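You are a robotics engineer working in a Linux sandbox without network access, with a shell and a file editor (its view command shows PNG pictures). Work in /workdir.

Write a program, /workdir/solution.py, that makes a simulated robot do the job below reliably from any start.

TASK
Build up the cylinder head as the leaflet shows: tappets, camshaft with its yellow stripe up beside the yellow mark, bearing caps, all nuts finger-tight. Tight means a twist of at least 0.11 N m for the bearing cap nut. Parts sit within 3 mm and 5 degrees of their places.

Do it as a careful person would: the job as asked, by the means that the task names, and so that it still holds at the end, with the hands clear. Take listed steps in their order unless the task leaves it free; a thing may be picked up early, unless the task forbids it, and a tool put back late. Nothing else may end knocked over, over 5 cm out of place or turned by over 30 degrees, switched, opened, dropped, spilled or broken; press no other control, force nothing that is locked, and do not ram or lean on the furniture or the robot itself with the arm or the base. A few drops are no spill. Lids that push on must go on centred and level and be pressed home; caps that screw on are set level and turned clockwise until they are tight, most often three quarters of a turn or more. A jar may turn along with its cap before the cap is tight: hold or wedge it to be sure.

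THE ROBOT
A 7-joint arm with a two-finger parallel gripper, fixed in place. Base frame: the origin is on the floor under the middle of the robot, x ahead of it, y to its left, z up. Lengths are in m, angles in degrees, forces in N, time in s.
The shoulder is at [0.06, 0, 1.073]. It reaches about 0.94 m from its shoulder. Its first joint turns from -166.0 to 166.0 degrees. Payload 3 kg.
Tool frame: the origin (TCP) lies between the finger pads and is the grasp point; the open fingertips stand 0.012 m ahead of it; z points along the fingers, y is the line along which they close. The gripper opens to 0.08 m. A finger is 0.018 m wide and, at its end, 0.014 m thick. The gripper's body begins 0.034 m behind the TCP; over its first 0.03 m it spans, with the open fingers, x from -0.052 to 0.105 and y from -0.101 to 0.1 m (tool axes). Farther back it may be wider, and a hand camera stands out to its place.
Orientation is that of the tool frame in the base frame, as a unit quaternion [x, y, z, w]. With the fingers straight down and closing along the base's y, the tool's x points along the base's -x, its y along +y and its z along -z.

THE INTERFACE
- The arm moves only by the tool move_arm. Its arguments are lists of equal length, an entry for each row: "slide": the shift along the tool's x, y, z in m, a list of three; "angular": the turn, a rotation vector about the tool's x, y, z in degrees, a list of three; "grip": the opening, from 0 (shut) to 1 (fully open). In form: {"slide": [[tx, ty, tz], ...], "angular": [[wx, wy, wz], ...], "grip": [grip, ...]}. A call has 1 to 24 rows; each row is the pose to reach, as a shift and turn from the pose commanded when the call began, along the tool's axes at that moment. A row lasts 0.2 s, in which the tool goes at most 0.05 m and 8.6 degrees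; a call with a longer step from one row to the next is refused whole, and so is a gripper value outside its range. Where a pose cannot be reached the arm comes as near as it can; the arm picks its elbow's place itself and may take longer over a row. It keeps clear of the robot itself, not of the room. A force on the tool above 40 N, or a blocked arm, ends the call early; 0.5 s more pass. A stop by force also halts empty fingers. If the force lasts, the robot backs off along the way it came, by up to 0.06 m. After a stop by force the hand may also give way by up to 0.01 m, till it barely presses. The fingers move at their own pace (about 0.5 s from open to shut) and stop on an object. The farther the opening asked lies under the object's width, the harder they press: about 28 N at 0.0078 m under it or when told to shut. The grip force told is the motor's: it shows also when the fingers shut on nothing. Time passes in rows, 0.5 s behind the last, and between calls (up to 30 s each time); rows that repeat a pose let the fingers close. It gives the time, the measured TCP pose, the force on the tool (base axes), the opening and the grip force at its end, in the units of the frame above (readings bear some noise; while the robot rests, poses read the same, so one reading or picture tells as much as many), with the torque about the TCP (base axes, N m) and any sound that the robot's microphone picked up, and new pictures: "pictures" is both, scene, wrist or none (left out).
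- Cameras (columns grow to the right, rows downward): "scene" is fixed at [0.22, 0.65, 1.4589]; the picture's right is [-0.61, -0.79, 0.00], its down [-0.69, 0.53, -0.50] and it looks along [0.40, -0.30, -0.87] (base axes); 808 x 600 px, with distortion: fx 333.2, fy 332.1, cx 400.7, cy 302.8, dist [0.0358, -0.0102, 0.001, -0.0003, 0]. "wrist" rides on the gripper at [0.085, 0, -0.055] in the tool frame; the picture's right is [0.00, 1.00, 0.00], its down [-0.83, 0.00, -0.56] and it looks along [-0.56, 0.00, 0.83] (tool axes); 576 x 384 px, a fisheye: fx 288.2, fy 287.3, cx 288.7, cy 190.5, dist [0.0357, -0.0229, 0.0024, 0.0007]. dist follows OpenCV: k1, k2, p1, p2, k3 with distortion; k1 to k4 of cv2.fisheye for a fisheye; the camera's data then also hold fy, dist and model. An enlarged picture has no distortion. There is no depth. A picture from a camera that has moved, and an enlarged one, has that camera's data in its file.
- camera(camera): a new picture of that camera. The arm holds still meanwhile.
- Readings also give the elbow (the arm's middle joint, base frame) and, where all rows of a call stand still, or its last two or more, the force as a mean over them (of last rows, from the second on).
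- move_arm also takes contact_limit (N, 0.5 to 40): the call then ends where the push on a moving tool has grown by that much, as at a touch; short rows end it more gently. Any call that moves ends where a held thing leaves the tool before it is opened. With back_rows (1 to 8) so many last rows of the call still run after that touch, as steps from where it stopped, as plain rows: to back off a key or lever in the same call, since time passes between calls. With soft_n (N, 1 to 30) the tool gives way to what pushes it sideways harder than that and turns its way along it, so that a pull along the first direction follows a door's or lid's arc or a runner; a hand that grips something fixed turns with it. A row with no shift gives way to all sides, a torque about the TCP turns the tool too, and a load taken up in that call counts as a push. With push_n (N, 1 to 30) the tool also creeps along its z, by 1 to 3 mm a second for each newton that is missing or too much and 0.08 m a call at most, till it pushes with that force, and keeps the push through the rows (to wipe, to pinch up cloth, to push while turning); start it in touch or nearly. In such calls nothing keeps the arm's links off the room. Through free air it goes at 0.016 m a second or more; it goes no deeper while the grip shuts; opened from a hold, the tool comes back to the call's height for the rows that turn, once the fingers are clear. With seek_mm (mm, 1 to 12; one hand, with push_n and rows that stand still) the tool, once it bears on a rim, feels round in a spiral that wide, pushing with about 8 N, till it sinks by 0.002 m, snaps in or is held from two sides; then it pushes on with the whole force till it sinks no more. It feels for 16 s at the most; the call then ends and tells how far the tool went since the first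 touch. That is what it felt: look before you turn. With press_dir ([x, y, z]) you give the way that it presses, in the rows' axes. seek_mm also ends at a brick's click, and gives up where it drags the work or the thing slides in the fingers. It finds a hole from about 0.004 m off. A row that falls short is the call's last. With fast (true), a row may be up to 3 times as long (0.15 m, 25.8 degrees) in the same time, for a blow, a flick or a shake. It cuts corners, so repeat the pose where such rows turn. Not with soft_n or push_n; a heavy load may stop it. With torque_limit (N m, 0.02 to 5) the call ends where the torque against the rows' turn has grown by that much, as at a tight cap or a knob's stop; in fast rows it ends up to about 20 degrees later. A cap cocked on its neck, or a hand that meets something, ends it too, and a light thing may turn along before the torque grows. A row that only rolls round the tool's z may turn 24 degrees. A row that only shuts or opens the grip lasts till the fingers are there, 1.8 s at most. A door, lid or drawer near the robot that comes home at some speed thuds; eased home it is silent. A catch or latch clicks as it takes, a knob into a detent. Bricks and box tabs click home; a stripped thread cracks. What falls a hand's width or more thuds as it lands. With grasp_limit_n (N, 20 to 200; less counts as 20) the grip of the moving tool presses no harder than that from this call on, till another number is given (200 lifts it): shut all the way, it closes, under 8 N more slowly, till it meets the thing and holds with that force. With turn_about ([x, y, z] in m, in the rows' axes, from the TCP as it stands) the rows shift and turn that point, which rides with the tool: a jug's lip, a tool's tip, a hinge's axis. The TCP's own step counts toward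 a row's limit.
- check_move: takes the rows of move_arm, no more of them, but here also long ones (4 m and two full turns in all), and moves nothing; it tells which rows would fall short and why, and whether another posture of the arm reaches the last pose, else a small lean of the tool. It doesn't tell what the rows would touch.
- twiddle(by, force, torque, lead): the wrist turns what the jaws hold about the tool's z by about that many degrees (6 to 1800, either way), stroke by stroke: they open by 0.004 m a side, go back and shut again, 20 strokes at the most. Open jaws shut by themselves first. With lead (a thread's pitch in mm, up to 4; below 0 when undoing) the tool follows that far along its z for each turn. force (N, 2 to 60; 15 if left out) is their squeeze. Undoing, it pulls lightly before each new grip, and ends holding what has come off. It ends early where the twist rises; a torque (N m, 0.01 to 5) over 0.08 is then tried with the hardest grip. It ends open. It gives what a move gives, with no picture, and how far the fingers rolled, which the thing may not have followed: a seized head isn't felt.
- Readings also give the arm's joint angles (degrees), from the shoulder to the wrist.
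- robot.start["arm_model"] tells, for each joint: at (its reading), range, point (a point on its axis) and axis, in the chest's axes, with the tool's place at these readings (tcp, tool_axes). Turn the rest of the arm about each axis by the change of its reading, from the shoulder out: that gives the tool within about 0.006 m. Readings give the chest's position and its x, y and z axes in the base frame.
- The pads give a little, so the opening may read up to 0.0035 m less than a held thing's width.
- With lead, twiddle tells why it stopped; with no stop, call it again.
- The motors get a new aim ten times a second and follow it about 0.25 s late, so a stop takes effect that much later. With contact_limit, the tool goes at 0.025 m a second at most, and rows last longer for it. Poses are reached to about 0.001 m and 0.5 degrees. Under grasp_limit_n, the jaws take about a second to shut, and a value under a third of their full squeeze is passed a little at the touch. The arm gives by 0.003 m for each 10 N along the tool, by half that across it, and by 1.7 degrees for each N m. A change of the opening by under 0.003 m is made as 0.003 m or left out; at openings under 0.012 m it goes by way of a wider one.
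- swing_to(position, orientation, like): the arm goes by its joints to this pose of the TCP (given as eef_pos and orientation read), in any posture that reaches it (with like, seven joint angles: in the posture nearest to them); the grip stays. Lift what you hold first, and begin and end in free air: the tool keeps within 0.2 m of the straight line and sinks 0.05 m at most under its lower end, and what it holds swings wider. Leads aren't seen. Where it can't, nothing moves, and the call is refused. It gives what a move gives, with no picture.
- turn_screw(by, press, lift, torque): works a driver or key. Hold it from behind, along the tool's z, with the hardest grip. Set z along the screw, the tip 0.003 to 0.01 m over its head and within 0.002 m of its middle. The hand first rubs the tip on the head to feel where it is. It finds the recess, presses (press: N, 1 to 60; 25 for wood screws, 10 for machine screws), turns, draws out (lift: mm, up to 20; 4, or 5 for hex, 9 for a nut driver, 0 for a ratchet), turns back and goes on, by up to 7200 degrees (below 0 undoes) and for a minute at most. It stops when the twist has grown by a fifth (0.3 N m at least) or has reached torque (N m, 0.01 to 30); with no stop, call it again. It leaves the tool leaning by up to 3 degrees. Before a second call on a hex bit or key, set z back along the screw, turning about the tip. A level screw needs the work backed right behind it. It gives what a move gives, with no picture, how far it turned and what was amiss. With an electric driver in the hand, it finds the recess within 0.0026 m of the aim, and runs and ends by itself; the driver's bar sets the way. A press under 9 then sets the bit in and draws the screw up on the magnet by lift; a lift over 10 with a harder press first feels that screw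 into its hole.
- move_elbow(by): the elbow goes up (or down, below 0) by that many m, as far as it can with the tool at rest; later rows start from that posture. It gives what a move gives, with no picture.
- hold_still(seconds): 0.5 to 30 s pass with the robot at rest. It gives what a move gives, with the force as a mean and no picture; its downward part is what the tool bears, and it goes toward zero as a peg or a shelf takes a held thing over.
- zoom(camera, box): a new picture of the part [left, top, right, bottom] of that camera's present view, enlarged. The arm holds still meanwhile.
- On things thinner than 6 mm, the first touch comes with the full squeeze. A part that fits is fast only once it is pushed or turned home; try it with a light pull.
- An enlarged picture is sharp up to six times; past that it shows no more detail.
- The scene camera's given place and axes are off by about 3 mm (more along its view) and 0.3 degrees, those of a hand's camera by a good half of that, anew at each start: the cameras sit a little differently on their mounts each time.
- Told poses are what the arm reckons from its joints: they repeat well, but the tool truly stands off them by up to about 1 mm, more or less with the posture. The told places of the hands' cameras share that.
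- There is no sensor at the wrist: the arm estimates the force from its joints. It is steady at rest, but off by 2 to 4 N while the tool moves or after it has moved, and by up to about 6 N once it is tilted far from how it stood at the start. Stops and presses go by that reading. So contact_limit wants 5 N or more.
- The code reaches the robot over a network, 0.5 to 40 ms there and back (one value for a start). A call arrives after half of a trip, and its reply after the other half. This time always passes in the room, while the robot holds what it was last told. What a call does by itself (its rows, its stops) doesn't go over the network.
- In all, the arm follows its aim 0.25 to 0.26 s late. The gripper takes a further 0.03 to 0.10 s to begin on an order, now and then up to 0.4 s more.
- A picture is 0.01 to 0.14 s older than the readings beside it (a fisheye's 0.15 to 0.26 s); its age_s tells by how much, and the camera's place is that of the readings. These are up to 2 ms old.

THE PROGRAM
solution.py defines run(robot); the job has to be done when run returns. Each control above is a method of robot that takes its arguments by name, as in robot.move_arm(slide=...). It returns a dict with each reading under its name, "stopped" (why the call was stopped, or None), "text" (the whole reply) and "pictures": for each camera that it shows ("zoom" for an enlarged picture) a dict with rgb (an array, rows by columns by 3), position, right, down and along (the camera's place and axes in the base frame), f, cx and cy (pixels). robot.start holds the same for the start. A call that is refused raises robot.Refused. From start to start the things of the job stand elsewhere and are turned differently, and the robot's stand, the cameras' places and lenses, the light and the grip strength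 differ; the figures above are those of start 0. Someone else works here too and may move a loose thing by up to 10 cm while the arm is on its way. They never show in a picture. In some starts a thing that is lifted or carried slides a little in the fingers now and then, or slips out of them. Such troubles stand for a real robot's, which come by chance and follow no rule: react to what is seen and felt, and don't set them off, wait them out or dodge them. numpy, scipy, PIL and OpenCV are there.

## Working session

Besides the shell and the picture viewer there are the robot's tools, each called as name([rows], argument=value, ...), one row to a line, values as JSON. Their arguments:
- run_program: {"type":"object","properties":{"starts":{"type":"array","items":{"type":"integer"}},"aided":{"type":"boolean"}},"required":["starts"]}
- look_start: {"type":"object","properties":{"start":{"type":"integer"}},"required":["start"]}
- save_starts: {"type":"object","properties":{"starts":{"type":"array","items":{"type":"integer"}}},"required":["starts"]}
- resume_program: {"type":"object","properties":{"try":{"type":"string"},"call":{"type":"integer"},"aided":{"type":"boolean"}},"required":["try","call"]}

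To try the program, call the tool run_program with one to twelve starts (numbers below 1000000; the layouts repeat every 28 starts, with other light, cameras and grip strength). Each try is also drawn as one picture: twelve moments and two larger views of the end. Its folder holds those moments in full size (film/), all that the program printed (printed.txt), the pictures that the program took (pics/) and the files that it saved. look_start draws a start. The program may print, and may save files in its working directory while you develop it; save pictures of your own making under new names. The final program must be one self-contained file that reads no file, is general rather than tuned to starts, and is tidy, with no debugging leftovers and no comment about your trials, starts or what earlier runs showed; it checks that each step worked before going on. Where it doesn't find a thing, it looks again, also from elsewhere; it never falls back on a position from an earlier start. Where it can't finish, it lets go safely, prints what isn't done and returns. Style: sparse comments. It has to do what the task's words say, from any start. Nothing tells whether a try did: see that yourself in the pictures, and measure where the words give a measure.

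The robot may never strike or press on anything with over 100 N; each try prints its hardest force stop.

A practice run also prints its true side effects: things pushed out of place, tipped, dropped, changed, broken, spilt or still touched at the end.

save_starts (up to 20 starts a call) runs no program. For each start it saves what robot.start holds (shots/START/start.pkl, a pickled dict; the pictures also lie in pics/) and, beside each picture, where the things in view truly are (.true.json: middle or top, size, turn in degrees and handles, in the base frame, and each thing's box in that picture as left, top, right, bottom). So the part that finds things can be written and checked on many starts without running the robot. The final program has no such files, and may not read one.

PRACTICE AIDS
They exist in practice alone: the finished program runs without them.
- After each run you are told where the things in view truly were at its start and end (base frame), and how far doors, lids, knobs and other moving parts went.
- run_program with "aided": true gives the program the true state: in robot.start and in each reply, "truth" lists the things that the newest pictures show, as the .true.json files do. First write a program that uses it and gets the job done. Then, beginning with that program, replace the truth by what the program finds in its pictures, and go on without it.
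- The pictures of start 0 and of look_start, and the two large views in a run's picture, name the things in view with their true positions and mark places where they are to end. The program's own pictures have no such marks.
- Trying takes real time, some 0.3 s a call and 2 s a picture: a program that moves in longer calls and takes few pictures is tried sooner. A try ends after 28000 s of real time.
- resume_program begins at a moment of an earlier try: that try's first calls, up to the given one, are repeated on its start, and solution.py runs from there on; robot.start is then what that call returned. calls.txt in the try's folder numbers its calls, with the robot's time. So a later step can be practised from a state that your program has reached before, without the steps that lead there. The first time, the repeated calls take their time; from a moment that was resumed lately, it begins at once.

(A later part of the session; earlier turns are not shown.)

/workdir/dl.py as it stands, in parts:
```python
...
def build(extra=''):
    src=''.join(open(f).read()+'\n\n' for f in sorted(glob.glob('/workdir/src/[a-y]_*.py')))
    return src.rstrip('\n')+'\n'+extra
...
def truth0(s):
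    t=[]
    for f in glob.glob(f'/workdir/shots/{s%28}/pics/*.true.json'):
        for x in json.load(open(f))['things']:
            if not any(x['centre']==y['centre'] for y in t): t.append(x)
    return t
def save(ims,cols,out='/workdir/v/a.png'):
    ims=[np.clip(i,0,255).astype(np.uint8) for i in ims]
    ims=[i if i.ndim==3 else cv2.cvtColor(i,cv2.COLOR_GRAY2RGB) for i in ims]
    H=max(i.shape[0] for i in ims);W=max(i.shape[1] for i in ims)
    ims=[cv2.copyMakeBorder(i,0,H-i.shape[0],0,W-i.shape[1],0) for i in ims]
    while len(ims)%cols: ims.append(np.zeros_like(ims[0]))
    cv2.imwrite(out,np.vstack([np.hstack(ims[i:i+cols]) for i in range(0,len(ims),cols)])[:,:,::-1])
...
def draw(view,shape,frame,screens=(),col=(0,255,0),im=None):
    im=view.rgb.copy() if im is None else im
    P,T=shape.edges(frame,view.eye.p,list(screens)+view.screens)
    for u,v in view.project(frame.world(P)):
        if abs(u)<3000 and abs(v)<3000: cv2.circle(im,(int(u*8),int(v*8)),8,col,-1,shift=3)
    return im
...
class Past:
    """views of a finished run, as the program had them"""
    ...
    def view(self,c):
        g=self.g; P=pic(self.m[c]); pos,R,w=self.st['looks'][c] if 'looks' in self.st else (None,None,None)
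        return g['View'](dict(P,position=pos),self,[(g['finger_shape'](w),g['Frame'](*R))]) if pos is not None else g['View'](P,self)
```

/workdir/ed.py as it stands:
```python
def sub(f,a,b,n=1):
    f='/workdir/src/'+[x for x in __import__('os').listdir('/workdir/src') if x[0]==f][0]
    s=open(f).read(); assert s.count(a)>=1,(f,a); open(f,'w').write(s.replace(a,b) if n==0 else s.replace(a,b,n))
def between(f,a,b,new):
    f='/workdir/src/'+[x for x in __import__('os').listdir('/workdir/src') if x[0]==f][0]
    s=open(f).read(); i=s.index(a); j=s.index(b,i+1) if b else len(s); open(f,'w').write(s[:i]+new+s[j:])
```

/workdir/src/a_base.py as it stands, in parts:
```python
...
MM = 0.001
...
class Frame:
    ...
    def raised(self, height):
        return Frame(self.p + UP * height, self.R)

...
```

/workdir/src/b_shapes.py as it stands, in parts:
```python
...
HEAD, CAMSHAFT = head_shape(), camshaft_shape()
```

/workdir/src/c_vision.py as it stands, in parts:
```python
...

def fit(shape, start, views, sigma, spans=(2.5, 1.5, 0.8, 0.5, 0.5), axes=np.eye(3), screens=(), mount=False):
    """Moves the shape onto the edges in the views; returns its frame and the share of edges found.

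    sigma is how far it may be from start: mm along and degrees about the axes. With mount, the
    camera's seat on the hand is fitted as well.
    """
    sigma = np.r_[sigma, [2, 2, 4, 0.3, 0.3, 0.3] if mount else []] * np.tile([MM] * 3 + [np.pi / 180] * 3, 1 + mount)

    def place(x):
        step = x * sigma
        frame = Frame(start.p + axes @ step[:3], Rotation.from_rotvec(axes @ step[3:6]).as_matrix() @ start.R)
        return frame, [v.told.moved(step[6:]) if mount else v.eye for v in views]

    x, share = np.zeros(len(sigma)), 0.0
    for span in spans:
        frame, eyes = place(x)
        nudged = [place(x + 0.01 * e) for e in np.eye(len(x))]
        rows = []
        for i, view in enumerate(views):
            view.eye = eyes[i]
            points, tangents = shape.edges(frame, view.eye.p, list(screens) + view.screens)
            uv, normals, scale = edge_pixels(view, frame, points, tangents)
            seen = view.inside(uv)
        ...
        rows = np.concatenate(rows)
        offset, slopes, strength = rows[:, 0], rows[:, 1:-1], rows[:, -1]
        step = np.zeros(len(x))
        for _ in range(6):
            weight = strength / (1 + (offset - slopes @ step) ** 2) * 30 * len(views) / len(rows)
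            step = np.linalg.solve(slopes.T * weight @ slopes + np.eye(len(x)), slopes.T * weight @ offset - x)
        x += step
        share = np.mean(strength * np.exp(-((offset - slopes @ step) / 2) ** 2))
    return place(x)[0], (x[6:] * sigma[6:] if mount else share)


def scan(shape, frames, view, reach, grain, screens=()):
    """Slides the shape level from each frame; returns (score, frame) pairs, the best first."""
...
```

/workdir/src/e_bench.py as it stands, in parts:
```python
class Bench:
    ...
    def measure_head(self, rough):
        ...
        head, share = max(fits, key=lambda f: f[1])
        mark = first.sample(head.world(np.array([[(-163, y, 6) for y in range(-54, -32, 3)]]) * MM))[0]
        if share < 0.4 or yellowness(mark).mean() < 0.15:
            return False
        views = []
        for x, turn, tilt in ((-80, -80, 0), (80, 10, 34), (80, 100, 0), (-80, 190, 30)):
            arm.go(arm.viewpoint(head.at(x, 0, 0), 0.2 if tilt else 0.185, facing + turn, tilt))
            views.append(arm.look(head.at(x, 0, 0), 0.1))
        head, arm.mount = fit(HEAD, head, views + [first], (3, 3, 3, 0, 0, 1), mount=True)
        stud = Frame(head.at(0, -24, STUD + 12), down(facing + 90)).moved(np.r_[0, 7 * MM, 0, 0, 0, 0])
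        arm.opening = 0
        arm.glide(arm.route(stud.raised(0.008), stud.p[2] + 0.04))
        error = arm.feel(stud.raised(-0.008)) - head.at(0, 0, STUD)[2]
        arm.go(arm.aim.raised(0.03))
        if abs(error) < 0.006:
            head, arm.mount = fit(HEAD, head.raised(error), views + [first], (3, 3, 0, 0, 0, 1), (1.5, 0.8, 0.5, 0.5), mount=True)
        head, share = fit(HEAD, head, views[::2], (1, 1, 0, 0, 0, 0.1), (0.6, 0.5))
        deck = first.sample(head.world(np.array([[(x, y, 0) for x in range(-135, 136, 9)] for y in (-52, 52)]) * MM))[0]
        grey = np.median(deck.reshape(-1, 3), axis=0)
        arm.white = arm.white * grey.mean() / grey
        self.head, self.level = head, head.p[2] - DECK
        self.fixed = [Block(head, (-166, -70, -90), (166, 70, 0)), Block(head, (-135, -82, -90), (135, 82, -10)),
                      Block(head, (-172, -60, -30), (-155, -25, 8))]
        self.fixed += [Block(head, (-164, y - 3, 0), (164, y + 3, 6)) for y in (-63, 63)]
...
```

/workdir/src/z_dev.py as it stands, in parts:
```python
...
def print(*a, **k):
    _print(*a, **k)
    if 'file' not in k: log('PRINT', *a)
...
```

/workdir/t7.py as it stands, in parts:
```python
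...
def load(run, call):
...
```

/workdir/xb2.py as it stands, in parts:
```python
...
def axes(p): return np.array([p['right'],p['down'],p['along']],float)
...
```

```bash
cd /workdir && cat src/z_dev.py dl.py t7.py mk.py ev.sh lg.sh; cat drop2.py flip.py noscrew.py; ./ev.sh 040_start57 0 40 200
```

```text
import time, traceback, pickle
TRUTH = {}
NAMES = {'large tappet': 'large silver tappet', 'small tappet': 'small black tappet', 'bearing cap': 'bearing cap', 'nut': 'bearing cap nut', 'camshaft': 'camshaft'}
LOG = open('log.txt', 'w')
STATE = {'calls': 0, 't': 0.0, 'truth': [], 'job': None}
def log(*a):
    print(f"[{STATE['calls']} {STATE['t']:.0f}s]", *a, file=LOG, flush=True)
def r1(x, n=1):
    return np.round(np.asarray(x, float), n).tolist()
class Spy:
    def __init__(self, robot):
        self.r, self.start, self.Refused = robot, robot.start, robot.Refused
        if RESUME: STATE['calls'] = RESUME[1]
    def __getattr__(self, name):
        def call(**k):
            r = getattr(self.r, name)(**k)
            STATE['calls'] += 1; STATE['t'] = r.get('time_s', STATE['t'])
            if r.get('truth'): STATE['truth'] = r['truth']
            if r.get('truth') and name != 'move_arm':
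                for x in r['truth']:
                    key = (x['name'], tuple(x['centre']))
                    if x.get('tilt', 0) > 8 and x['name'] in NAMES.values() and key not in TRUTH:
                        TRUTH[key] = 1; log('TILTED', x['name'], x['centre'], x['yaw'], x['tilt'])
            if name == 'move_arm':
                extra = [x for x in r['text'].split('\n') if x.split(':')[0] not in ('time_s', 'eef_pos', 'orientation', 'wrist_force', 'moment', 'width', 'gripper_force', 'joint angles', 'elbow', 'chest position', 'chest axes', 'mean force', "joints allow a turn about the tool's z of")]
                opts = {a: b for a, b in k.items() if a not in ('slide', 'angular', 'grip', 'press_dir')}
                log('  mv', len(k['grip']), opts or '', r['eef_pos'], 'F', r['wrist_force'], 'Mz', r['moment'][2], 'w', r['width'], r['gripper_force'], 'j', [round(x) for x in r['joint angles']], 'elb', round(r['elbow'][2], 2), ('STOP ' + r['stopped'][:90]) if r['stopped'] else '', str([x for x in extra if not x.startswith('stopped in')] or '')[:400])
            else:
                log('  ', name)
            return r
        return call
def versus(kind, frame):
    t = [x for x in STATE['truth'] if x['name'] == NAMES[kind.name]]
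    if not t: return ''
    p = frame.at(-16, 0, 0) if kind is SHAFT else frame.p
    x = min(t, key=lambda x: np.linalg.norm(x['centre'] - p))
    return f"err {r1((p - x['centre']) / MM)} yaw {wrap(frame.yaw - x['yaw'] - (30 if kind is NUT else 0), kind.turn):.1f} true tilt {x['tilt']}"
_fit = fit
def fit(shape, start, views, sigma, *a, **k):
    f, s = _fit(shape, start, views, sigma, *a, **k)
    if len(a) > 1: k['axes'] = a[1]
    kind = next((x for x in (LARGE, SMALL, CAP, NUT, SHAFT) if x.shape is shape), None)
    d = start.inv @ f
    if np.ndim(s) or s > 0.45 or sigma[2]: log('fit', kind.name if kind else 'head', r1(f.p / MM), f'yaw {f.yaw:.2f} tilt {f.tilt:.1f}', 'moved', r1((f.p - start.p) @ k.get('axes', np.eye(3)) / MM), r1(Rotation.from_matrix(f.R @ start.R.T).as_rotvec(degrees=True) @ k.get('axes', np.eye(3))), 'share', r1(s, 2) if np.ndim(s) == 0 else (r1(s[:3] / MM, 2), r1(np.degrees(s[3:]), 2)), versus(kind, f) if kind else '')
    STATE.setdefault('fits', []).append((STATE['calls'], kind.name if kind else 'head', f.p, f.R, start.p, start.R, s))
    return f, s
_sr = shows_recess
def shows_recess(kind, frame, view):
    r = _sr(kind, frame, view)
    log('RECESS', kind.name, r, versus(kind, frame))
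    return r
_print = print
def print(*a, **k):
    _print(*a, **k)
    if 'file' not in k: log('PRINT', *a)
_run = run
_init = Job.__init__
def _new(self, robot):
    STATE['job'] = self
    _init(self, robot)
Job.__init__ = _new
RESUME = None
_look = Arm.look
def _lk(self, *a):
    v = _look(self, *a)
    STATE.setdefault('looks', {})[STATE['calls']] = (v.told.p, (self.pose.p, self.pose.R), self.width)
    STATE.setdefault('truths', {})[STATE['calls']] = STATE['truth']
    return v
Arm.look = _lk
KINDS = {k.name: k for k in (LARGE, SMALL, CAP, NUT, SHAFT)}
def fr(f): return (f.p, f.R)
def snapshot(j):
    b, a = j.bench, j.arm
    return dict(step=STATE.get('step', 0), camera=fr(a.camera), mount=a.mount, white=a.white, aim=fr(a.aim), opening=a.opening, head=fr(b.head), level=b.level, tint=b.tint, bare=b.bare, front=fr(b.front),
                fixed=[(fr(x.frame), x.half, x.corner) for x in b.fixed], loose=[(p.kind.name, fr(p.frame)) for p in b.loose], fitted=[(p.kind.name, fr(p.frame)) for p in b.fitted])
def restore(j, d):
    b, a = j.bench, j.arm
    a.mount, a.white, a.aim, a.opening = d['mount'], d['white'], Frame(*d['aim']), d['opening']
    a.camera = Frame(*d['camera'])
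    b.head, b.level, b.tint, b.bare = Frame(*d['head']), d['level'], d['tint'], d['bare']
    b.front = Frame(*d['front']) if 'front' in d else Frame(b.head.at(0, -265, 0), b.head.turned(180).R)
    b.bare = b.bare[0], b.bare[1] & b.within(b.bare[0])
    for f, h, c in d['fixed']:
        x = Block(b.head, (0, 0, 0), (1, 1, 1)); x.frame, x.half, x.corner = Frame(*f), h, c; b.fixed.append(x)
    b.loose = [Part(KINDS[k], Frame(*f)) for k, f in d['loose']]; b.fitted = [Part(KINDS[k], Frame(*f)) for k, f in d['fitted']]
    STATE['skip'] = d['step']
_insist = Job.insist
def _ins(self, name, *a):
    if name.startswith('finding'): return _insist(self, name, *a)
    step = STATE.get('step', 0)
    if step >= STATE.get('skip', 0):
        n = STATE['calls']
        log('STEP', step, name, a[1:] and [getattr(x, 'name', x) for x in a[1:]], 'call', n)
        pickle.dump(snapshot(self), open(f'ckpt_{n}.pkl', 'wb'))
        _insist(self, name, *a)
    STATE['step'] = step + 1
Job.insist = _ins
_close = Job.close_on
def _cl(self, g):
    log('GRASP', g.part.kind.name, r1(g.part.frame.p / MM, 0), 'lies', round(g.part.frame.tilt), 'final', g.final, 'tilt', g.tilt, 'askew', round(g.askew), 'shift', g.shift, 'w', r1(g.width / MM), 'room', r1(self.bench.room(g.tool, g.opening, g.part) / MM), versus(g.part.kind, g.part.frame))
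    _close(self, g)
Job.close_on = _cl
_inspect = Bench.inspect
def _in(self, centre, toppled=(), turn=0):
    _inspect(self, centre, toppled, turn)
    log('INSPECT', r1(centre[:2], 3), [k.name for k in toppled], 'missing', [self.missing(k) for k in COUNTS])
Bench.inspect = _in
def run(robot):
    if RESUME:
        Bench.find_head = lambda self: None
        Bench.survey = lambda self: restore(STATE['job'], pickle.load(open(f'/workdir/runs/{RESUME[0]}/ckpt_{RESUME[1]}.pkl', 'rb')))
    t0 = time.time()
    try:
        _run(Spy(robot))
    except Exception:
        print(traceback.format_exc()[-900:])
    j = STATE['job']; b = j.bench
    pickle.dump({'fits': STATE.get('fits'), 'looks': STATE.get('looks'), 'truths': STATE.get('truths'), 'mount': j.arm.mount, 'white': j.arm.white, 'head': b.head and (b.head.p, b.head.R), 'tint': getattr(b, 'tint', None),
                 'loose': [(p.kind.name, p.frame.p, p.frame.R) for p in b.loose], 'leaflet': (b.fixed[-1].frame.p, b.fixed[-1].frame.R) if b.fixed else None}, open('state.pkl', 'wb'))
    _print('real', round(time.time() - t0), 'cpu', round(time.process_time()), 'loose', len(b.loose), 'fitted', len(b.fitted))
_fit_nut = Job.fit_nut
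def _fnut(self, stud):
    r = _fit_nut(self, stud)
    log('TURNED', stud, round(r, 1))
    return r
Job.fit_nut = _fnut
import os; os.environ.setdefault("OPENBLAS_NUM_THREADS","1"); os.environ.setdefault("OMP_NUM_THREADS","1")
import json,glob,os,sys,cv2,numpy as np
def build(extra=''):
    src=''.join(open(f).read()+'\n\n' for f in sorted(glob.glob('/workdir/src/[a-y]_*.py')))
    return src.rstrip('\n')+'\n'+extra
def pic(f):
    f=f.rsplit('.',1)[0] if f.endswith(('.png','.json')) else f
    p=json.load(open(f+'.json')); p['rgb']=cv2.imread(f+'.png')[:,:,::-1].copy(); return p
def pics(run,pat='*'):
    fs=glob.glob(f'/workdir/runs/{run}/pics/{pat}.png')
    return sorted(fs,key=lambda f:int(os.path.basename(f).split('_')[0]))
def truth0(s):
    t=[]
    for f in glob.glob(f'/workdir/shots/{s%28}/pics/*.true.json'):
        for x in json.load(open(f))['things']:
            if not any(x['centre']==y['centre'] for y in t): t.append(x)
    return t
def save(ims,cols,out='/workdir/v/a.png'):
    ims=[np.clip(i,0,255).astype(np.uint8) for i in ims]
    ims=[i if i.ndim==3 else cv2.cvtColor(i,cv2.COLOR_GRAY2RGB) for i in ims]
    H=max(i.shape[0] for i in ims);W=max(i.shape[1] for i in ims)
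    ims=[cv2.copyMakeBorder(i,0,H-i.shape[0],0,W-i.shape[1],0) for i in ims]
    while len(ims)%cols: ims.append(np.zeros_like(ims[0]))
    cv2.imwrite(out,np.vstack([np.hstack(ims[i:i+cols]) for i in range(0,len(ims),cols)])[:,:,::-1])
def hand_of(g,v,width):
    cam=g['Frame']([0.085,0,-0.055],np.array([[0,1,0],[-0.827,0,-0.5622],[-0.5622,0,0.827]]).T)
    return [(g['finger_shape'](width), v.told@cam.inv)]
def draw(view,shape,frame,screens=(),col=(0,255,0),im=None):
    im=view.rgb.copy() if im is None else im
    P,T=shape.edges(frame,view.eye.p,list(screens)+view.screens)
    for u,v in view.project(frame.world(P)):
        if abs(u)<3000 and abs(v)<3000: cv2.circle(im,(int(u*8),int(v*8)),8,col,-1,shift=3)
    return im
def callpics(run):
    """call number -> picture file"""
    cs=[l.split() for l in open(f'/workdir/runs/{run}/calls.txt')]
    out={}
    for name in ('zoom','wrist'):
        ns=[int(c[0]) for c in cs if c[-1]==('zoom' if name=='zoom' else 'camera')]
        fs=[f for f in pics(run,'*_'+name) if not os.path.basename(f).startswith('000_')]
        out.update(zip(ns[len(ns)-len(fs):],fs))
    return out
def show(run,calls,cols=3,size=None):
    m=callpics(run); ims=[]
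    for c in calls:
        im=pic(m[c])['rgb']
        if size: im=cv2.resize(im,(size,round(size*im.shape[0]/im.shape[1])),interpolation=cv2.INTER_AREA)
        cv2.putText(im,str(c),(5,22),0,0.8,(0,255,0),2); ims.append(im)
    save(ims,cols)
class Past:
    """views of a finished run, as the program had them"""
    def __init__(self,g,key):
        import pickle,re
        self.g=g; self.run=glob.glob(f'/workdir/runs/{key}*')[0].split('/')[-1]
        self.st=st=pickle.load(open(f'/workdir/runs/{self.run}/state.pkl','rb'))
        self.mount,self.white=st['mount'],st['white']; self.m=callpics(self.run)
        self.head=st['head'] and g['Frame'](*st['head'])
    def view(self,c):
        g=self.g; P=pic(self.m[c]); pos,R,w=self.st['looks'][c] if 'looks' in self.st else (None,None,None)
        return g['View'](dict(P,position=pos),self,[(g['finger_shape'](w),g['Frame'](*R))]) if pos is not None else g['View'](P,self)
from dl import *; import pickle
exec(build())
KINDS = {k.name: k for k in (LARGE, SMALL, CAP, NUT, SHAFT)}
def load(run, call):
    d=pickle.load(open(f'/workdir/runs/{run}/ckpt_{call}.pkl','rb'))
    b=Bench(None)
    b.head, b.level, b.tint, b.bare = Frame(*d['head']), d['level'], d['tint'], d['bare']
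    b.front = Frame(*d['front']) if 'front' in d else Frame(b.head.at(0, -260, 0), b.head.turned(180).R)
    for f, h, c in d['fixed']:
        x = Block(b.head, (0, 0, 0), (1, 1, 1)); x.frame, x.half, x.corner = Frame(*f), h, c; b.fixed.append(x)
    b.loose = [Part(KINDS[k], Frame(*f)) for k, f in d['loose']]; b.fitted = [Part(KINDS[k], Frame(*f)) for k, f in d['fitted']]
    return b
def job(b):
    j=Job.__new__(Job); j.bench=b; j.missed=[]; j.dropped=set(); return j
import sys
from dl import build
a=sys.argv[1:]
extra=''
if 'final' not in a:
    extra=open('/workdir/src/z_dev.py').read()
    if a and a[0][0].isdigit():
        extra+=f"RESUME = ({a[0]!r}, {a[1]})\n"; a=a[2:]
    extra+=''.join(open(f).read() for f in a)
open('/workdir/solution.py','w').write(build(extra))
import py_compile; py_compile.compile('/workdir/solution.py',doraise=True)
#!/bin/bash
# events of one run: ev.sh 033_start16 [from call] [to call]
grep -h "STEP\|PRINT\|GRASP\|DROP\|INSPECT\|RECESS\|TILTED\|passed its\|out of reach\|blocked\|left the tool" /workdir/runs/$1*/log.txt | awk -v a=${2:-0} -v b=${3:-99999} '{n=substr($1,2)+0; if(n>=a && n<=b) print}' | sed 's/ tappet//g; s/bearing //g; s/true tilt/tt/; s/ [0-9]*s\]/]/' | cut -c1-${4:-150}
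#!/bin/bash
# summary of a batch
for d in /workdir/runs/$1_*; do echo "== $(basename $d) $(grep -h 'fit head.*share (' $d/log.txt | awk '{print $7}' | tr -d ']' | tr '\n' ' ') seeks $(grep -c seek_mm $d/log.txt)"; grep -h "PRINT\|passed its limit\|out of reach\|blocked" $d/log.txt | grep -v Traceback | cut -c1-${2:-170} | head -${3:-8}; done

import random
DROP_P = {'large tappet': 0.4, 'small tappet': 0.4, 'bearing cap': 0.6, 'nut': 0.5, 'camshaft': 0.7}
_lift = Job.lift
DROPS = {}
def _lf(self, part, frame):
    _lift(self, part, frame)
    rng = STATE.setdefault('rng', random.Random(int(self.bench.head.p[0] * 1e6)))
    step = STATE.get('step', 0)
    if step not in DROPS and rng.random() < DROP_P[part.kind.name]: STATE['drop'] = rng.randint(0, 5)
    DROPS[step] = 1
Job.lift = _lf
_call = Spy.__getattr__
def _ga(self, name):
    f = _call(self, name)
    def g(**k):
        row = STATE.get('drop')
        if name == 'move_arm' and row is not None and len(k['grip']) > row + 4 and k['grip'][0] == 0:
            STATE['drop'] = None
            w = STATE['job'].arm.width / 0.08
            k['grip'] = [min(1, w + 0.06) if row <= i < row + 3 else 0 for i in range(row + 5)]
            for key in ('slide', 'angular'): k[key] = k[key][:row + 5]
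            log('DROP', row)
            r = f(**k)
            STATE['job'].arm.aim = Frame(r['eef_pos'], Rotation.from_quat(r['orientation']).as_matrix())
            r['stopped'] = 'the held thing left the tool'
            return r
        return f(**k)
    return g
Spy.__getattr__ = _ga

_rwu = Job.right_way_up
def _r(self):
    if self.arm.held.kind is LARGE and not STATE.get('flipped'):
        STATE['flipped'] = 1; self.dropped.add(LARGE); self.check_hold(); self.hold = self.hold.flipped(); log('DROP forced flip')
        return False
    return _rwu(self)
Job.right_way_up = _r

Job.screw = lambda self, seat, nut: None
Job.retighten = lambda self: None
_fn = Job.find_nut
Job.find_nut = lambda self, seat: _fn(self, seat).raised(-0.008)
```

```bash
cd /workdir && grep -v "  mv" runs/040_start57*/log.txt | head -60 | cut -c1-200; cat > t27.py <<'E'
from dl import *
exec(build())
import glob,re,sys,pickle
for d in sorted(glob.glob('/workdir/runs/03[3-9]_*')+glob.glob('/workdir/runs/040_*')):
    try: st=pickle.load(open(d+'/state.pkl','rb'))
    except Exception as e: continue
    fs=[f for f in (st.get('fits') or []) if f[1]=='head']
    if not fs: continue
    out=[]
    for f in fs:
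        if np.ndim(f[6])==0: out.append(f"{f[6]:.2f}")
        else: out.append('M')
    print(os.path.basename(d), ' '.join(out[:21]))
E
python3 t27.py
```

```text
[1 0s]    camera
[4 7s]    camera
[6 10s]    camera
[8 13s]    camera
[10 16s]    camera
[12 18s]    camera
[14 21s]    camera
[17 30s]    zoom
[17 30s] fit head [480.1, 479.4, 823.3] yaw -45.03 tilt 0.0 moved [0.1, 1.4, -1.2] [0.0, 0.0, -0.0] share 0.91 
[17 30s] fit head [480.1, 479.4, 823.3] yaw -45.04 tilt 0.0 moved [0.1, -0.6, 4.8] [0.0, 0.0, -0.0] share 0.91 
[17 30s] fit head [480.1, 479.4, 823.4] yaw -45.03 tilt 0.0 moved [0.1, 1.4, -7.1] [0.0, 0.0, -0.0] share 0.9 
[17 30s] fit head [480.0, 479.5, 823.5] yaw 134.95 tilt 0.0 moved [-0.0, 1.5, -1.0] [0.0, 0.0, -0.0] share 0.37 
[19 34s]    zoom
[21 37s]    zoom
[23 40s]    zoom
[25 44s]    zoom
[25 44s] fit head [480.8, 479.9, 821.0] yaw -44.93 tilt 0.0 moved [0.6, 0.4, -2.3] [0.0, 0.0, 0.1] share ([0.28, 1.11, 2.73], [0.17, -0.07, -0.13]) 
[29 52s] fit head [480.5, 479.8, 824.5] yaw -44.96 tilt 0.0 moved [-0.2, -0.1, 0.0] [0.0, 0.0, -0.0] share ([0.56, 0.7, -0.74], [-0.02, -0.11, -0.12]) 
[32 61s]    camera
[34 64s]    camera
[36 68s]    swing_to
[38 71s]    camera
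[40 74s]    camera
[44 91s]    zoom
[44 91s] fit head [480.0, 479.8, 824.0] yaw -44.95 tilt 0.0 moved [-0.6, 0.0, -0.5] [0.0, 0.0, 0.1] share 0.9 
[44 91s] fit head [480.0, 479.8, 824.0] yaw -44.94 tilt 0.0 moved [-0.6, -0.0, 5.5] [0.0, 0.0, 0.1] share 0.9 
[44 91s] fit head [479.8, 479.7, 823.9] yaw 135.04 tilt 0.0 moved [1.2, -0.0, -0.6] [0.0, 0.0, 0.0] share 0.35 
[44 91s] fit head [480.0, 479.8, 824.0] yaw -44.95 tilt 0.0 moved [1.4, -0.0, -6.5] [0.0, 0.0, 0.1] share 0.9 
[46 95s]    zoom
[48 98s]    zoom
[50 101s]    zoom
[52 105s]    zoom
[52 105s] fit head [480.7, 480.1, 822.5] yaw -44.88 tilt 0.0 moved [0.7, 0.3, -1.4] [0.0, 0.0, 0.1] share ([0.88, -0.5, 1.36], [-0.33, -0.2, -0.22]) 
[56 113s] fit head [480.5, 480.0, 824.3] yaw -44.92 tilt 0.0 moved [-0.1, -0.1, 0.0] [0.0, 0.0, -0.0] share ([1.0, -0.45, -0.5], [-0.33, -0.22, -0.18]) 
[58 121s]    swing_to
[60 126s]    camera
[62 130s]    camera
[66 141s]    zoom
[66 141s] fit head [480.3, 480.1, 824.1] yaw -44.84 tilt 0.0 moved [-0.2, 0.1, -0.2] [0.0, 0.0, 0.2] share 0.9 
[66 141s] fit head [480.3, 480.1, 824.0] yaw -44.85 tilt 0.0 moved [-0.2, 0.1, 5.7] [0.0, 0.0, 0.2] share 0.9 
[66 141s] fit head [480.3, 480.1, 824.1] yaw -44.84 tilt 0.0 moved [1.8, 0.1, -6.2] [0.0, 0.0, 0.2] share 0.91 
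[66 141s] fit head [477.8, 480.8, 823.6] yaw 135.17 tilt 0.0 moved [-0.6, 0.8, -0.7] [0.0, 0.0, 0.2] share 0.34 
[68 145s]    zoom
[70 149s]    zoom
[72 152s]    zoom
[74 155s]    zoom
[74 155s] fit head [481.6, 480.9, 822.9] yaw -44.61 tilt 0.0 moved [1.3, 0.8, -1.2] [0.0, 0.0, 0.2] share ([0.2, 1.69, 0.77], [-0.18, -0.14, -0.44]) 
[78 164s] fit head [481.4, 480.6, 824.4] yaw -44.74 tilt 0.0 moved [-0.2, -0.3, 0.0] [0.0, 0.0, -0.1] share ([0.33, 1.13, -0.63], [-0.25, -0.17, -0.31]) 
[78 164s] PRINT Stopped: the cylinder head was not found. Not done: finding the head, finding the parts, large tappet 1, large tappet 2, large tappet 3, small tappet 1, small tappet 2, small tappet 3,
033_start16 0.95 0.95 0.95 0.40 M M 0.79
033_start17 0.94 0.95 0.36 0.34 M M 0.79
033_start20 0.94 0.94 0.39 0.94 M M 0.77
033_start22 0.84 0.84 0.39 0.85 M M 0.72
033_start24 0.89 0.89 0.88 0.37 M M 0.78
033_start26 0.93 0.92 0.93 0.93 M M 0.50
037_start27 0.94 0.94 0.37 0.94 M M 0.79
037_start31 0.89 0.89 0.89 0.33 M M 0.85
037_start32 0.95 0.95 0.29 0.95 M M 0.79
037_start39 0.93 0.92 0.30 0.35 M M 0.80
037_start44 0.95 0.95 0.96 0.38 M M 0.75
037_start45 0.95 0.95 0.95 0.39 M M 0.78
037_start48 0.94 0.95 0.39 0.39 M M 0.70
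037_start50 0.94 0.94 0.94 0.38 M M 0.62
037_start52 0.88 0.88 0.42 0.89 M M 0.78
037_start54 0.95 0.96 0.95 0.34 M M 0.73
039_start16 0.96 0.96 0.96 0.40 M M 0.78
039_start17 0.95 0.95 0.36 0.95 M M 0.80
039_start22 0.85 0.84 0.39 0.83 M M 0.71
039_start24 0.89 0.89 0.89 0.37 M M 0.83
039_start26 0.93 0.92 0.91 0.34 M M 0.53
039_start3 0.94 0.94 0.94 0.35 M M 0.77
039_start4 0.95 0.95 0.38 0.95 M M 0.75
040_start57 0.91 0.91 0.90 0.37 M M 0.27 0.90 0.90 0.35 0.90 M M 0.22 0.90 0.90 0.91 0.34 M M 0.24
040_start63 0.92 0.92 0.37 0.36 M M 0.83
040_start65 0.96 0.95 0.95 0.39 M M 0.77
040_start69 0.95 0.95 0.95 0.94 M M 0.77
040_start77 0.95 0.95 0.95 0.38 M M 0.74
040_start79 0.94 0.94 0.94 0.38 M M 0.65
```

```bash
cd /workdir && cat > t28.py <<'E'
from dl import *
exec(build())
P=Past(globals(),'040_start57')
fs=[f for f in P.st['fits'] if f[1]=='head']
print(fs[5][0], fs[5][6])
P.mount=fs[5][6]; P.white=np.ones(3)
head=Frame(fs[5][2],fs[5][3])
ims=[]
for c in (19,21,23,25):
    v=P.view(c); f,s=fit(HEAD,head,[v],(1,1,0,0,0,.1),(0.6,0.5)); print(c,s,(f.p-head.p)/MM, v.rgb.shape, v.f)
    ims.append(cv2.resize(draw(v,HEAD,head),(600,600)))
save(ims,2)
E
python3 t28.py
```

```text
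29 [ 0.00056405  0.00070133 -0.00073538 -0.00029073 -0.0018808  -0.00212094]
19 0.2961418473679418 [-0.1753989   0.10459322  0.        ] (576, 576, 3) [488. 488.]
21 0.8863852686646788 [0.04287194 0.00268903 0.        ] (576, 576, 3) [535.6 535.6]
23 0.2457843652599506 [ 0.11673064 -0.06962051  0.        ] (576, 576, 3) [486.1 486.1]
25 0.20653566503504928 [-0.10848235 -0.12603017  0.        ] (576, 576, 3) [533.2 533.2]
```

View /workdir/v/a.png

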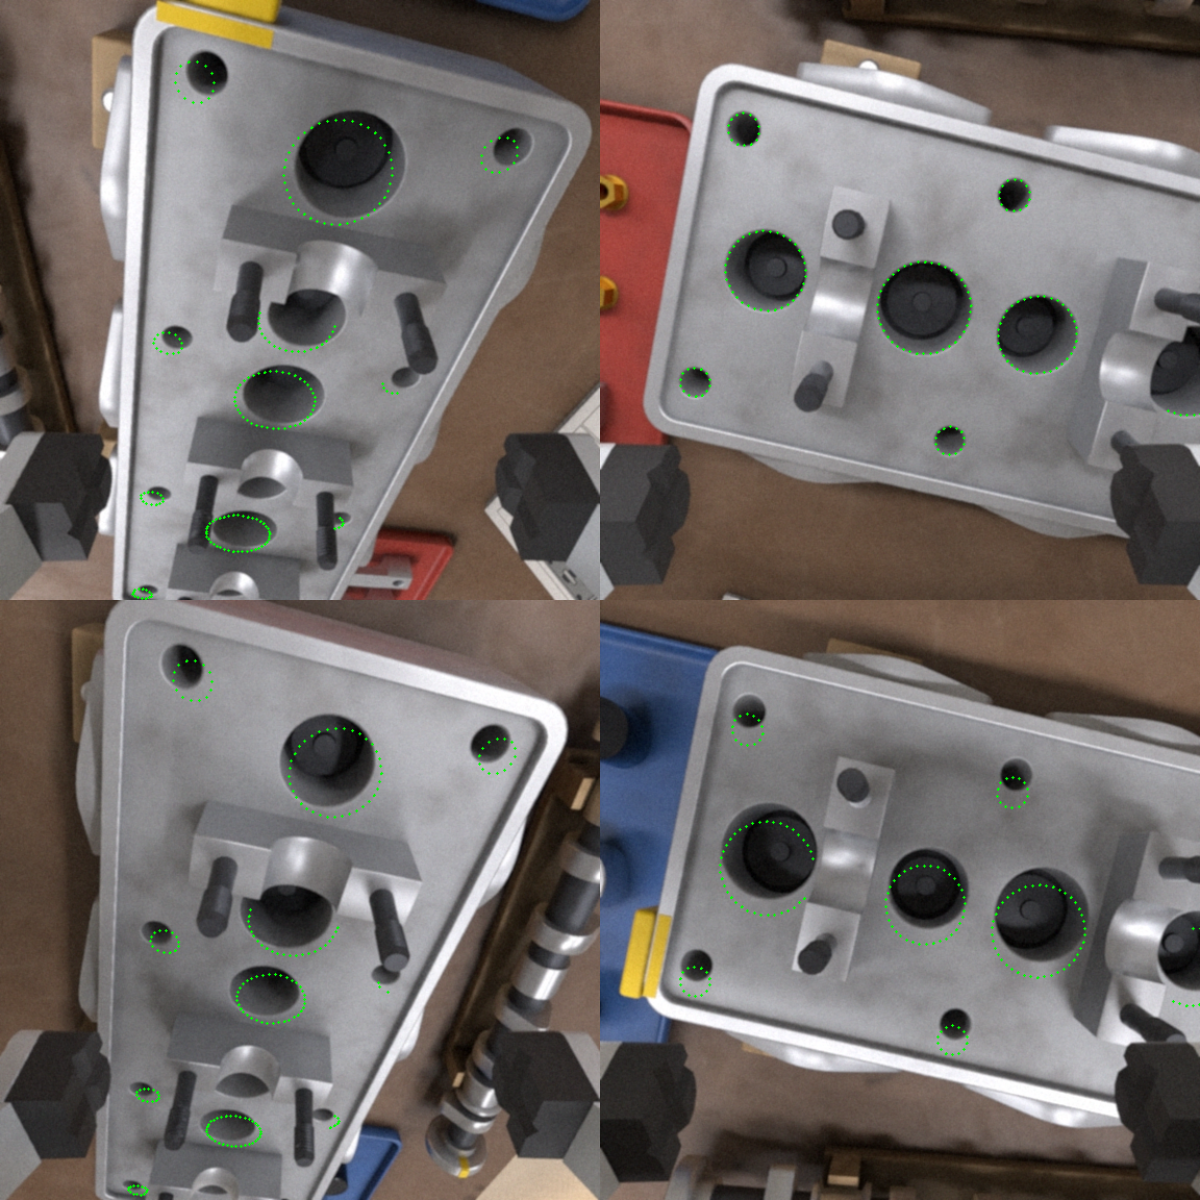

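```bash
cd /workdir && cp -r src src_v4 && python3 - <<'E'
from ed import *
sub('c',"screens=(), mount=False):","screens=(), mount=None):")
sub('c',"""    sigma is how far it may be from start: mm along and degrees about the axes. With mount, the
    camera's seat on the hand is fitted as well.
    \"\"\"
    sigma = np.r_[sigma, [2, 2, 4, 0.3, 0.3, 0.3] if mount else []] * np.tile([MM] * 3 + [np.pi / 180] * 3, 1 + mount)
""","""    sigma is how far it may be from start: mm along and degrees about the axes. Given a rough mount,
    the camera's seat on the hand is fitted as well, and returned in place of the share.
    \"\"\"
    seated = mount is not None
    sigma = np.r_[sigma, [2, 2, 4, 0.3, 0.3, 0.3] * seated] * np.tile([MM] * 3 + [np.pi / 180] * 3, 1 + seated)
""")
sub('c',"if mount else v.eye for v in views]","if seated else v.eye for v in views]")
sub('c',"    x, share = np.zeros(len(sigma)), 0.0\n","    x, share = np.r_[np.zeros(6), mount / sigma[6:] if seated else []], 0.0\n")
sub('c',"(x[6:] * sigma[6:] if mount else share)","(x[6:] * sigma[6:] if seated else share)")
sub('e',"""        head, arm.mount = fit(HEAD, head, views + [first], (3, 3, 3, 0, 0, 1), mount=True)
""","""        seen = [scan(HEAD, [head], view, 0.016, 0.001)[0][1].p for view in views]
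        head = Frame(np.mean(seen, axis=0), head.R)
        offset = np.mean([(head.p - p) @ view.eye.R for p, view in zip(seen, views)], axis=0)
        head, arm.mount = fit(HEAD, head, views + [first], (3, 3, 3, 0, 0, 1), mount=arm.mount + np.r_[offset, 0, 0, 0])
""")
sub('e',"(1.5, 0.8, 0.5, 0.5), mount=True)","(1.5, 0.8, 0.5, 0.5), mount=arm.mount)")
E
cat > t29.py <<'E'
from dl import *
exec(build())
from multiprocessing import Pool
def go(d):
    try:
        P=Past(globals(),os.path.basename(d))
        fs=[f for f in P.st['fits'] if f[1]=='head']
        first=max(fs[:4],key=lambda f:f[6]); head=Frame(first[2],first[3])
        calls=[c for c in sorted(P.st['looks']) if first[0]<=c<=fs[4][0]]
    except Exception as e: return None
    if len(calls)!=5: return None
    s=int(d.split('start')[1].split('_')[0])
    t=[x for x in truth0(s) if 'head' in x['name']][0]
    P.mount=np.zeros(6); P.white=np.ones(3)
    vs=[P.view(c) for c in calls]; f0,views=vs[0],vs[1:]
    seen = [scan(HEAD, [head], view, 0.016, 0.001)[0][1].p for view in views]
    head = Frame(np.mean(seen, axis=0), head.R)
    offset = np.mean([(head.p - p) @ view.eye.R for p, view in zip(seen, views)], axis=0)
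    head,m=fit(HEAD, head, views + [f0], (3, 3, 3, 0, 0, 1), mount=np.r_[offset,0,0,0])
    z=head.p[2]
    head,m=fit(HEAD, head.raised(fs[5][4][2]-z), views + [f0], (3, 3, 0, 0, 0, 1), (1.5,.8,.5,.5), mount=m)
    sh=[fit(HEAD,head,[v],(0.01,0.01,0,0,0,0),(0.5,))[1] for v in views+[f0]]
    h2,s2=fit(HEAD, head, views[::2], (1, 1, 0, 0, 0, 0.1), (0.6, 0.5))
    old=fs[6]
    r=lambda x,n=1:np.round(x,n).tolist()
    return f"{os.path.basename(d)} off {r(offset/MM)} z {z/MM:.1f} m {r(m[:3]/MM)} {r(np.degrees(m[3:]),2)} sh {r(sh,2)} last {s2:.2f} (old {old[6]:.2f}) err {r((h2.p[:2]-t['centre'][:2])/MM)} old {r((old[2][:2]-t['centre'][:2])/MM)}"
with Pool(8) as p:
    for x in p.map(go,sorted(glob.glob('/workdir/runs/0[2-4]*'))):
        if x: print(x)
E
nproc; time python3 t29.py
```

```text
2multiprocessing.pool.RemoteTraceback: 
"""
Traceback (most recent call last):
  File "/workdir/t29.py", line 13, in go
    t=[x for x in truth0(s) if 'head' in x['name']][0]
      ~~~~~~~~~~~~~~~~~~~~~~~~~~~~~~~~~~~~~~~~~~~~~^^^
IndexError: list index out of range
"""

The above exception was the direct cause of the following exception:

Traceback (most recent call last):
  File "/workdir/t29.py", line 28, in <module>
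    for x in p.map(go,sorted(glob.glob('/workdir/runs/0[2-4]*'))):
             ~~~~~^^^^^^^^^^^^^^^^^^^^^^^^^^^^^^^^^^^^^^^^^^^^^^^
IndexError: list index out of range

real	0m0.539s
user	0m0.530s
sys	0m0.123s
```

```bash
cd /workdir && python3 -c "
from dl import *
for x in truth0(1): print(x['name'],x['centre'],x.get('yaw'),x.get('size'))
"; ls runs/040_start57*/; ls runs | tr '\n' ' '; df -h /workdir | tail -1
```

```text
large silver tappet [0.198, 0.621, 0.757] -45.0 [0.033, 0.033, 0.026]
small black tappet [0.249, 0.57, 0.757] -45.0 [0.028, 0.028, 0.026]
large silver tappet [0.297, 0.619, 0.757] -45.0 [0.033, 0.033, 0.026]
small black tappet [0.246, 0.669, 0.757] -45.0 [0.028, 0.028, 0.026]
large silver tappet [0.294, 0.718, 0.757] -45.0 [0.033, 0.033, 0.026]
small black tappet [0.345, 0.667, 0.757] -45.0 [0.028, 0.028, 0.026]
camshaft [0.382, 0.366, 0.769] -37.0 [0.325, 0.044, 0.044]
bearing cap [0.722, 0.413, 0.754] -39.0 [0.018, 0.068, 0.02]
bearing cap [0.762, 0.377, 0.754] -44.0 [0.018, 0.068, 0.02]
bearing cap [0.803, 0.342, 0.754] -40.0 [0.018, 0.068, 0.02]
bearing cap nut [0.669, 0.353, 0.749] -41.0 [0.016, 0.016, 0.011]
bearing cap nut [0.636, 0.316, 0.749] -32.0 [0.016, 0.016, 0.011]
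bearing cap nut [0.71, 0.317, 0.749] -24.0 [0.016, 0.016, 0.011]
bearing cap nut [0.676, 0.28, 0.749] -15.0 [0.016, 0.016, 0.011]
bearing cap nut [0.75, 0.282, 0.749] -7.0 [0.016, 0.016, 0.011]
bearing cap nut [0.717, 0.244, 0.749] 2.0 [0.016, 0.016, 0.011]
calls.txt
film
film.png
log.txt
pics
printed.txt
solution.py
state.pkl
002_start1 004_start0 005_start0 006_start0 007_start0 008_start0 009_start0 010_start0 011_start0 012_start0 013_start0 014_start0 014_start1 014_start10 014_start11 014_start2 014_start3 014_start4 014_start5 014_start6 014_start7 014_start8 014_start9 015_start9 016_start9 017_start6 018_start6 019_start6 020_start6 021_start0 021_start1 021_start2 021_start3 022_start0 022_start1 022_start2 023_start0 023_start1 023_start2 024_start0 024_start1 024_start2 024_start3 024_start4 024_start5 024_start7 024_start8 025_start0 026_start10 027_start10 028_start10 028_start12 028_start13 028_start14 028_start15 028_start16 028_start17 028_start18 028_start19 028_start20 029_start16 030_start16 031_start17 032_start21 032_start22 032_start23 032_start24 032_start25 032_start26 033_start16 033_start17 033_start20 033_start22 033_start24 033_start26 034_start16 035_start22 036_start22 037_start27 037_start31 037_start32 037_start39 037_start44 037_start45 037_start48 037_start50 037_start52 037_start54 038_start44 039_start16 039_start17 039_start22 039_start24 039_start26 039_start3 039_start4 040_start57 040_start63 040_start65 040_start69 040_start77 040_start79 /dev/vda        252G  5.8G   76G   8% /
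```

```bash
cd /workdir && sed -i "/t=\[x for x in truth0/d; s/err {r((h2.p\[:2\]-t\['centre'\]\[:2\])\/MM)} old {r((old\[2\]\[:2\]-t\['centre'\]\[:2\])\/MM)}/p {r(h2.p[:2]\/MM)} vs old {r((old[2][:2]-h2.p[:2])\/MM)}/; s/Pool(8)/Pool(2)/" t29.py && time python3 t29.py
```

```text
multiprocessing.pool.RemoteTraceback: 
"""
Traceback (most recent call last):
  File "/workdir/t29.py", line 23, in go
    old=fs[6]
        ~~^^^
IndexError: list index out of range
"""

The above exception was the direct cause of the following exception:

Traceback (most recent call last):
  File "/workdir/t29.py", line 27, in <module>
    for x in p.map(go,sorted(glob.glob('/workdir/runs/0[2-4]*'))):
             ~~~~~^^^^^^^^^^^^^^^^^^^^^^^^^^^^^^^^^^^^^^^^^^^^^^^
IndexError: list index out of range

real	0m11.428s
user	0m20.278s
sys	0m1.303s
```

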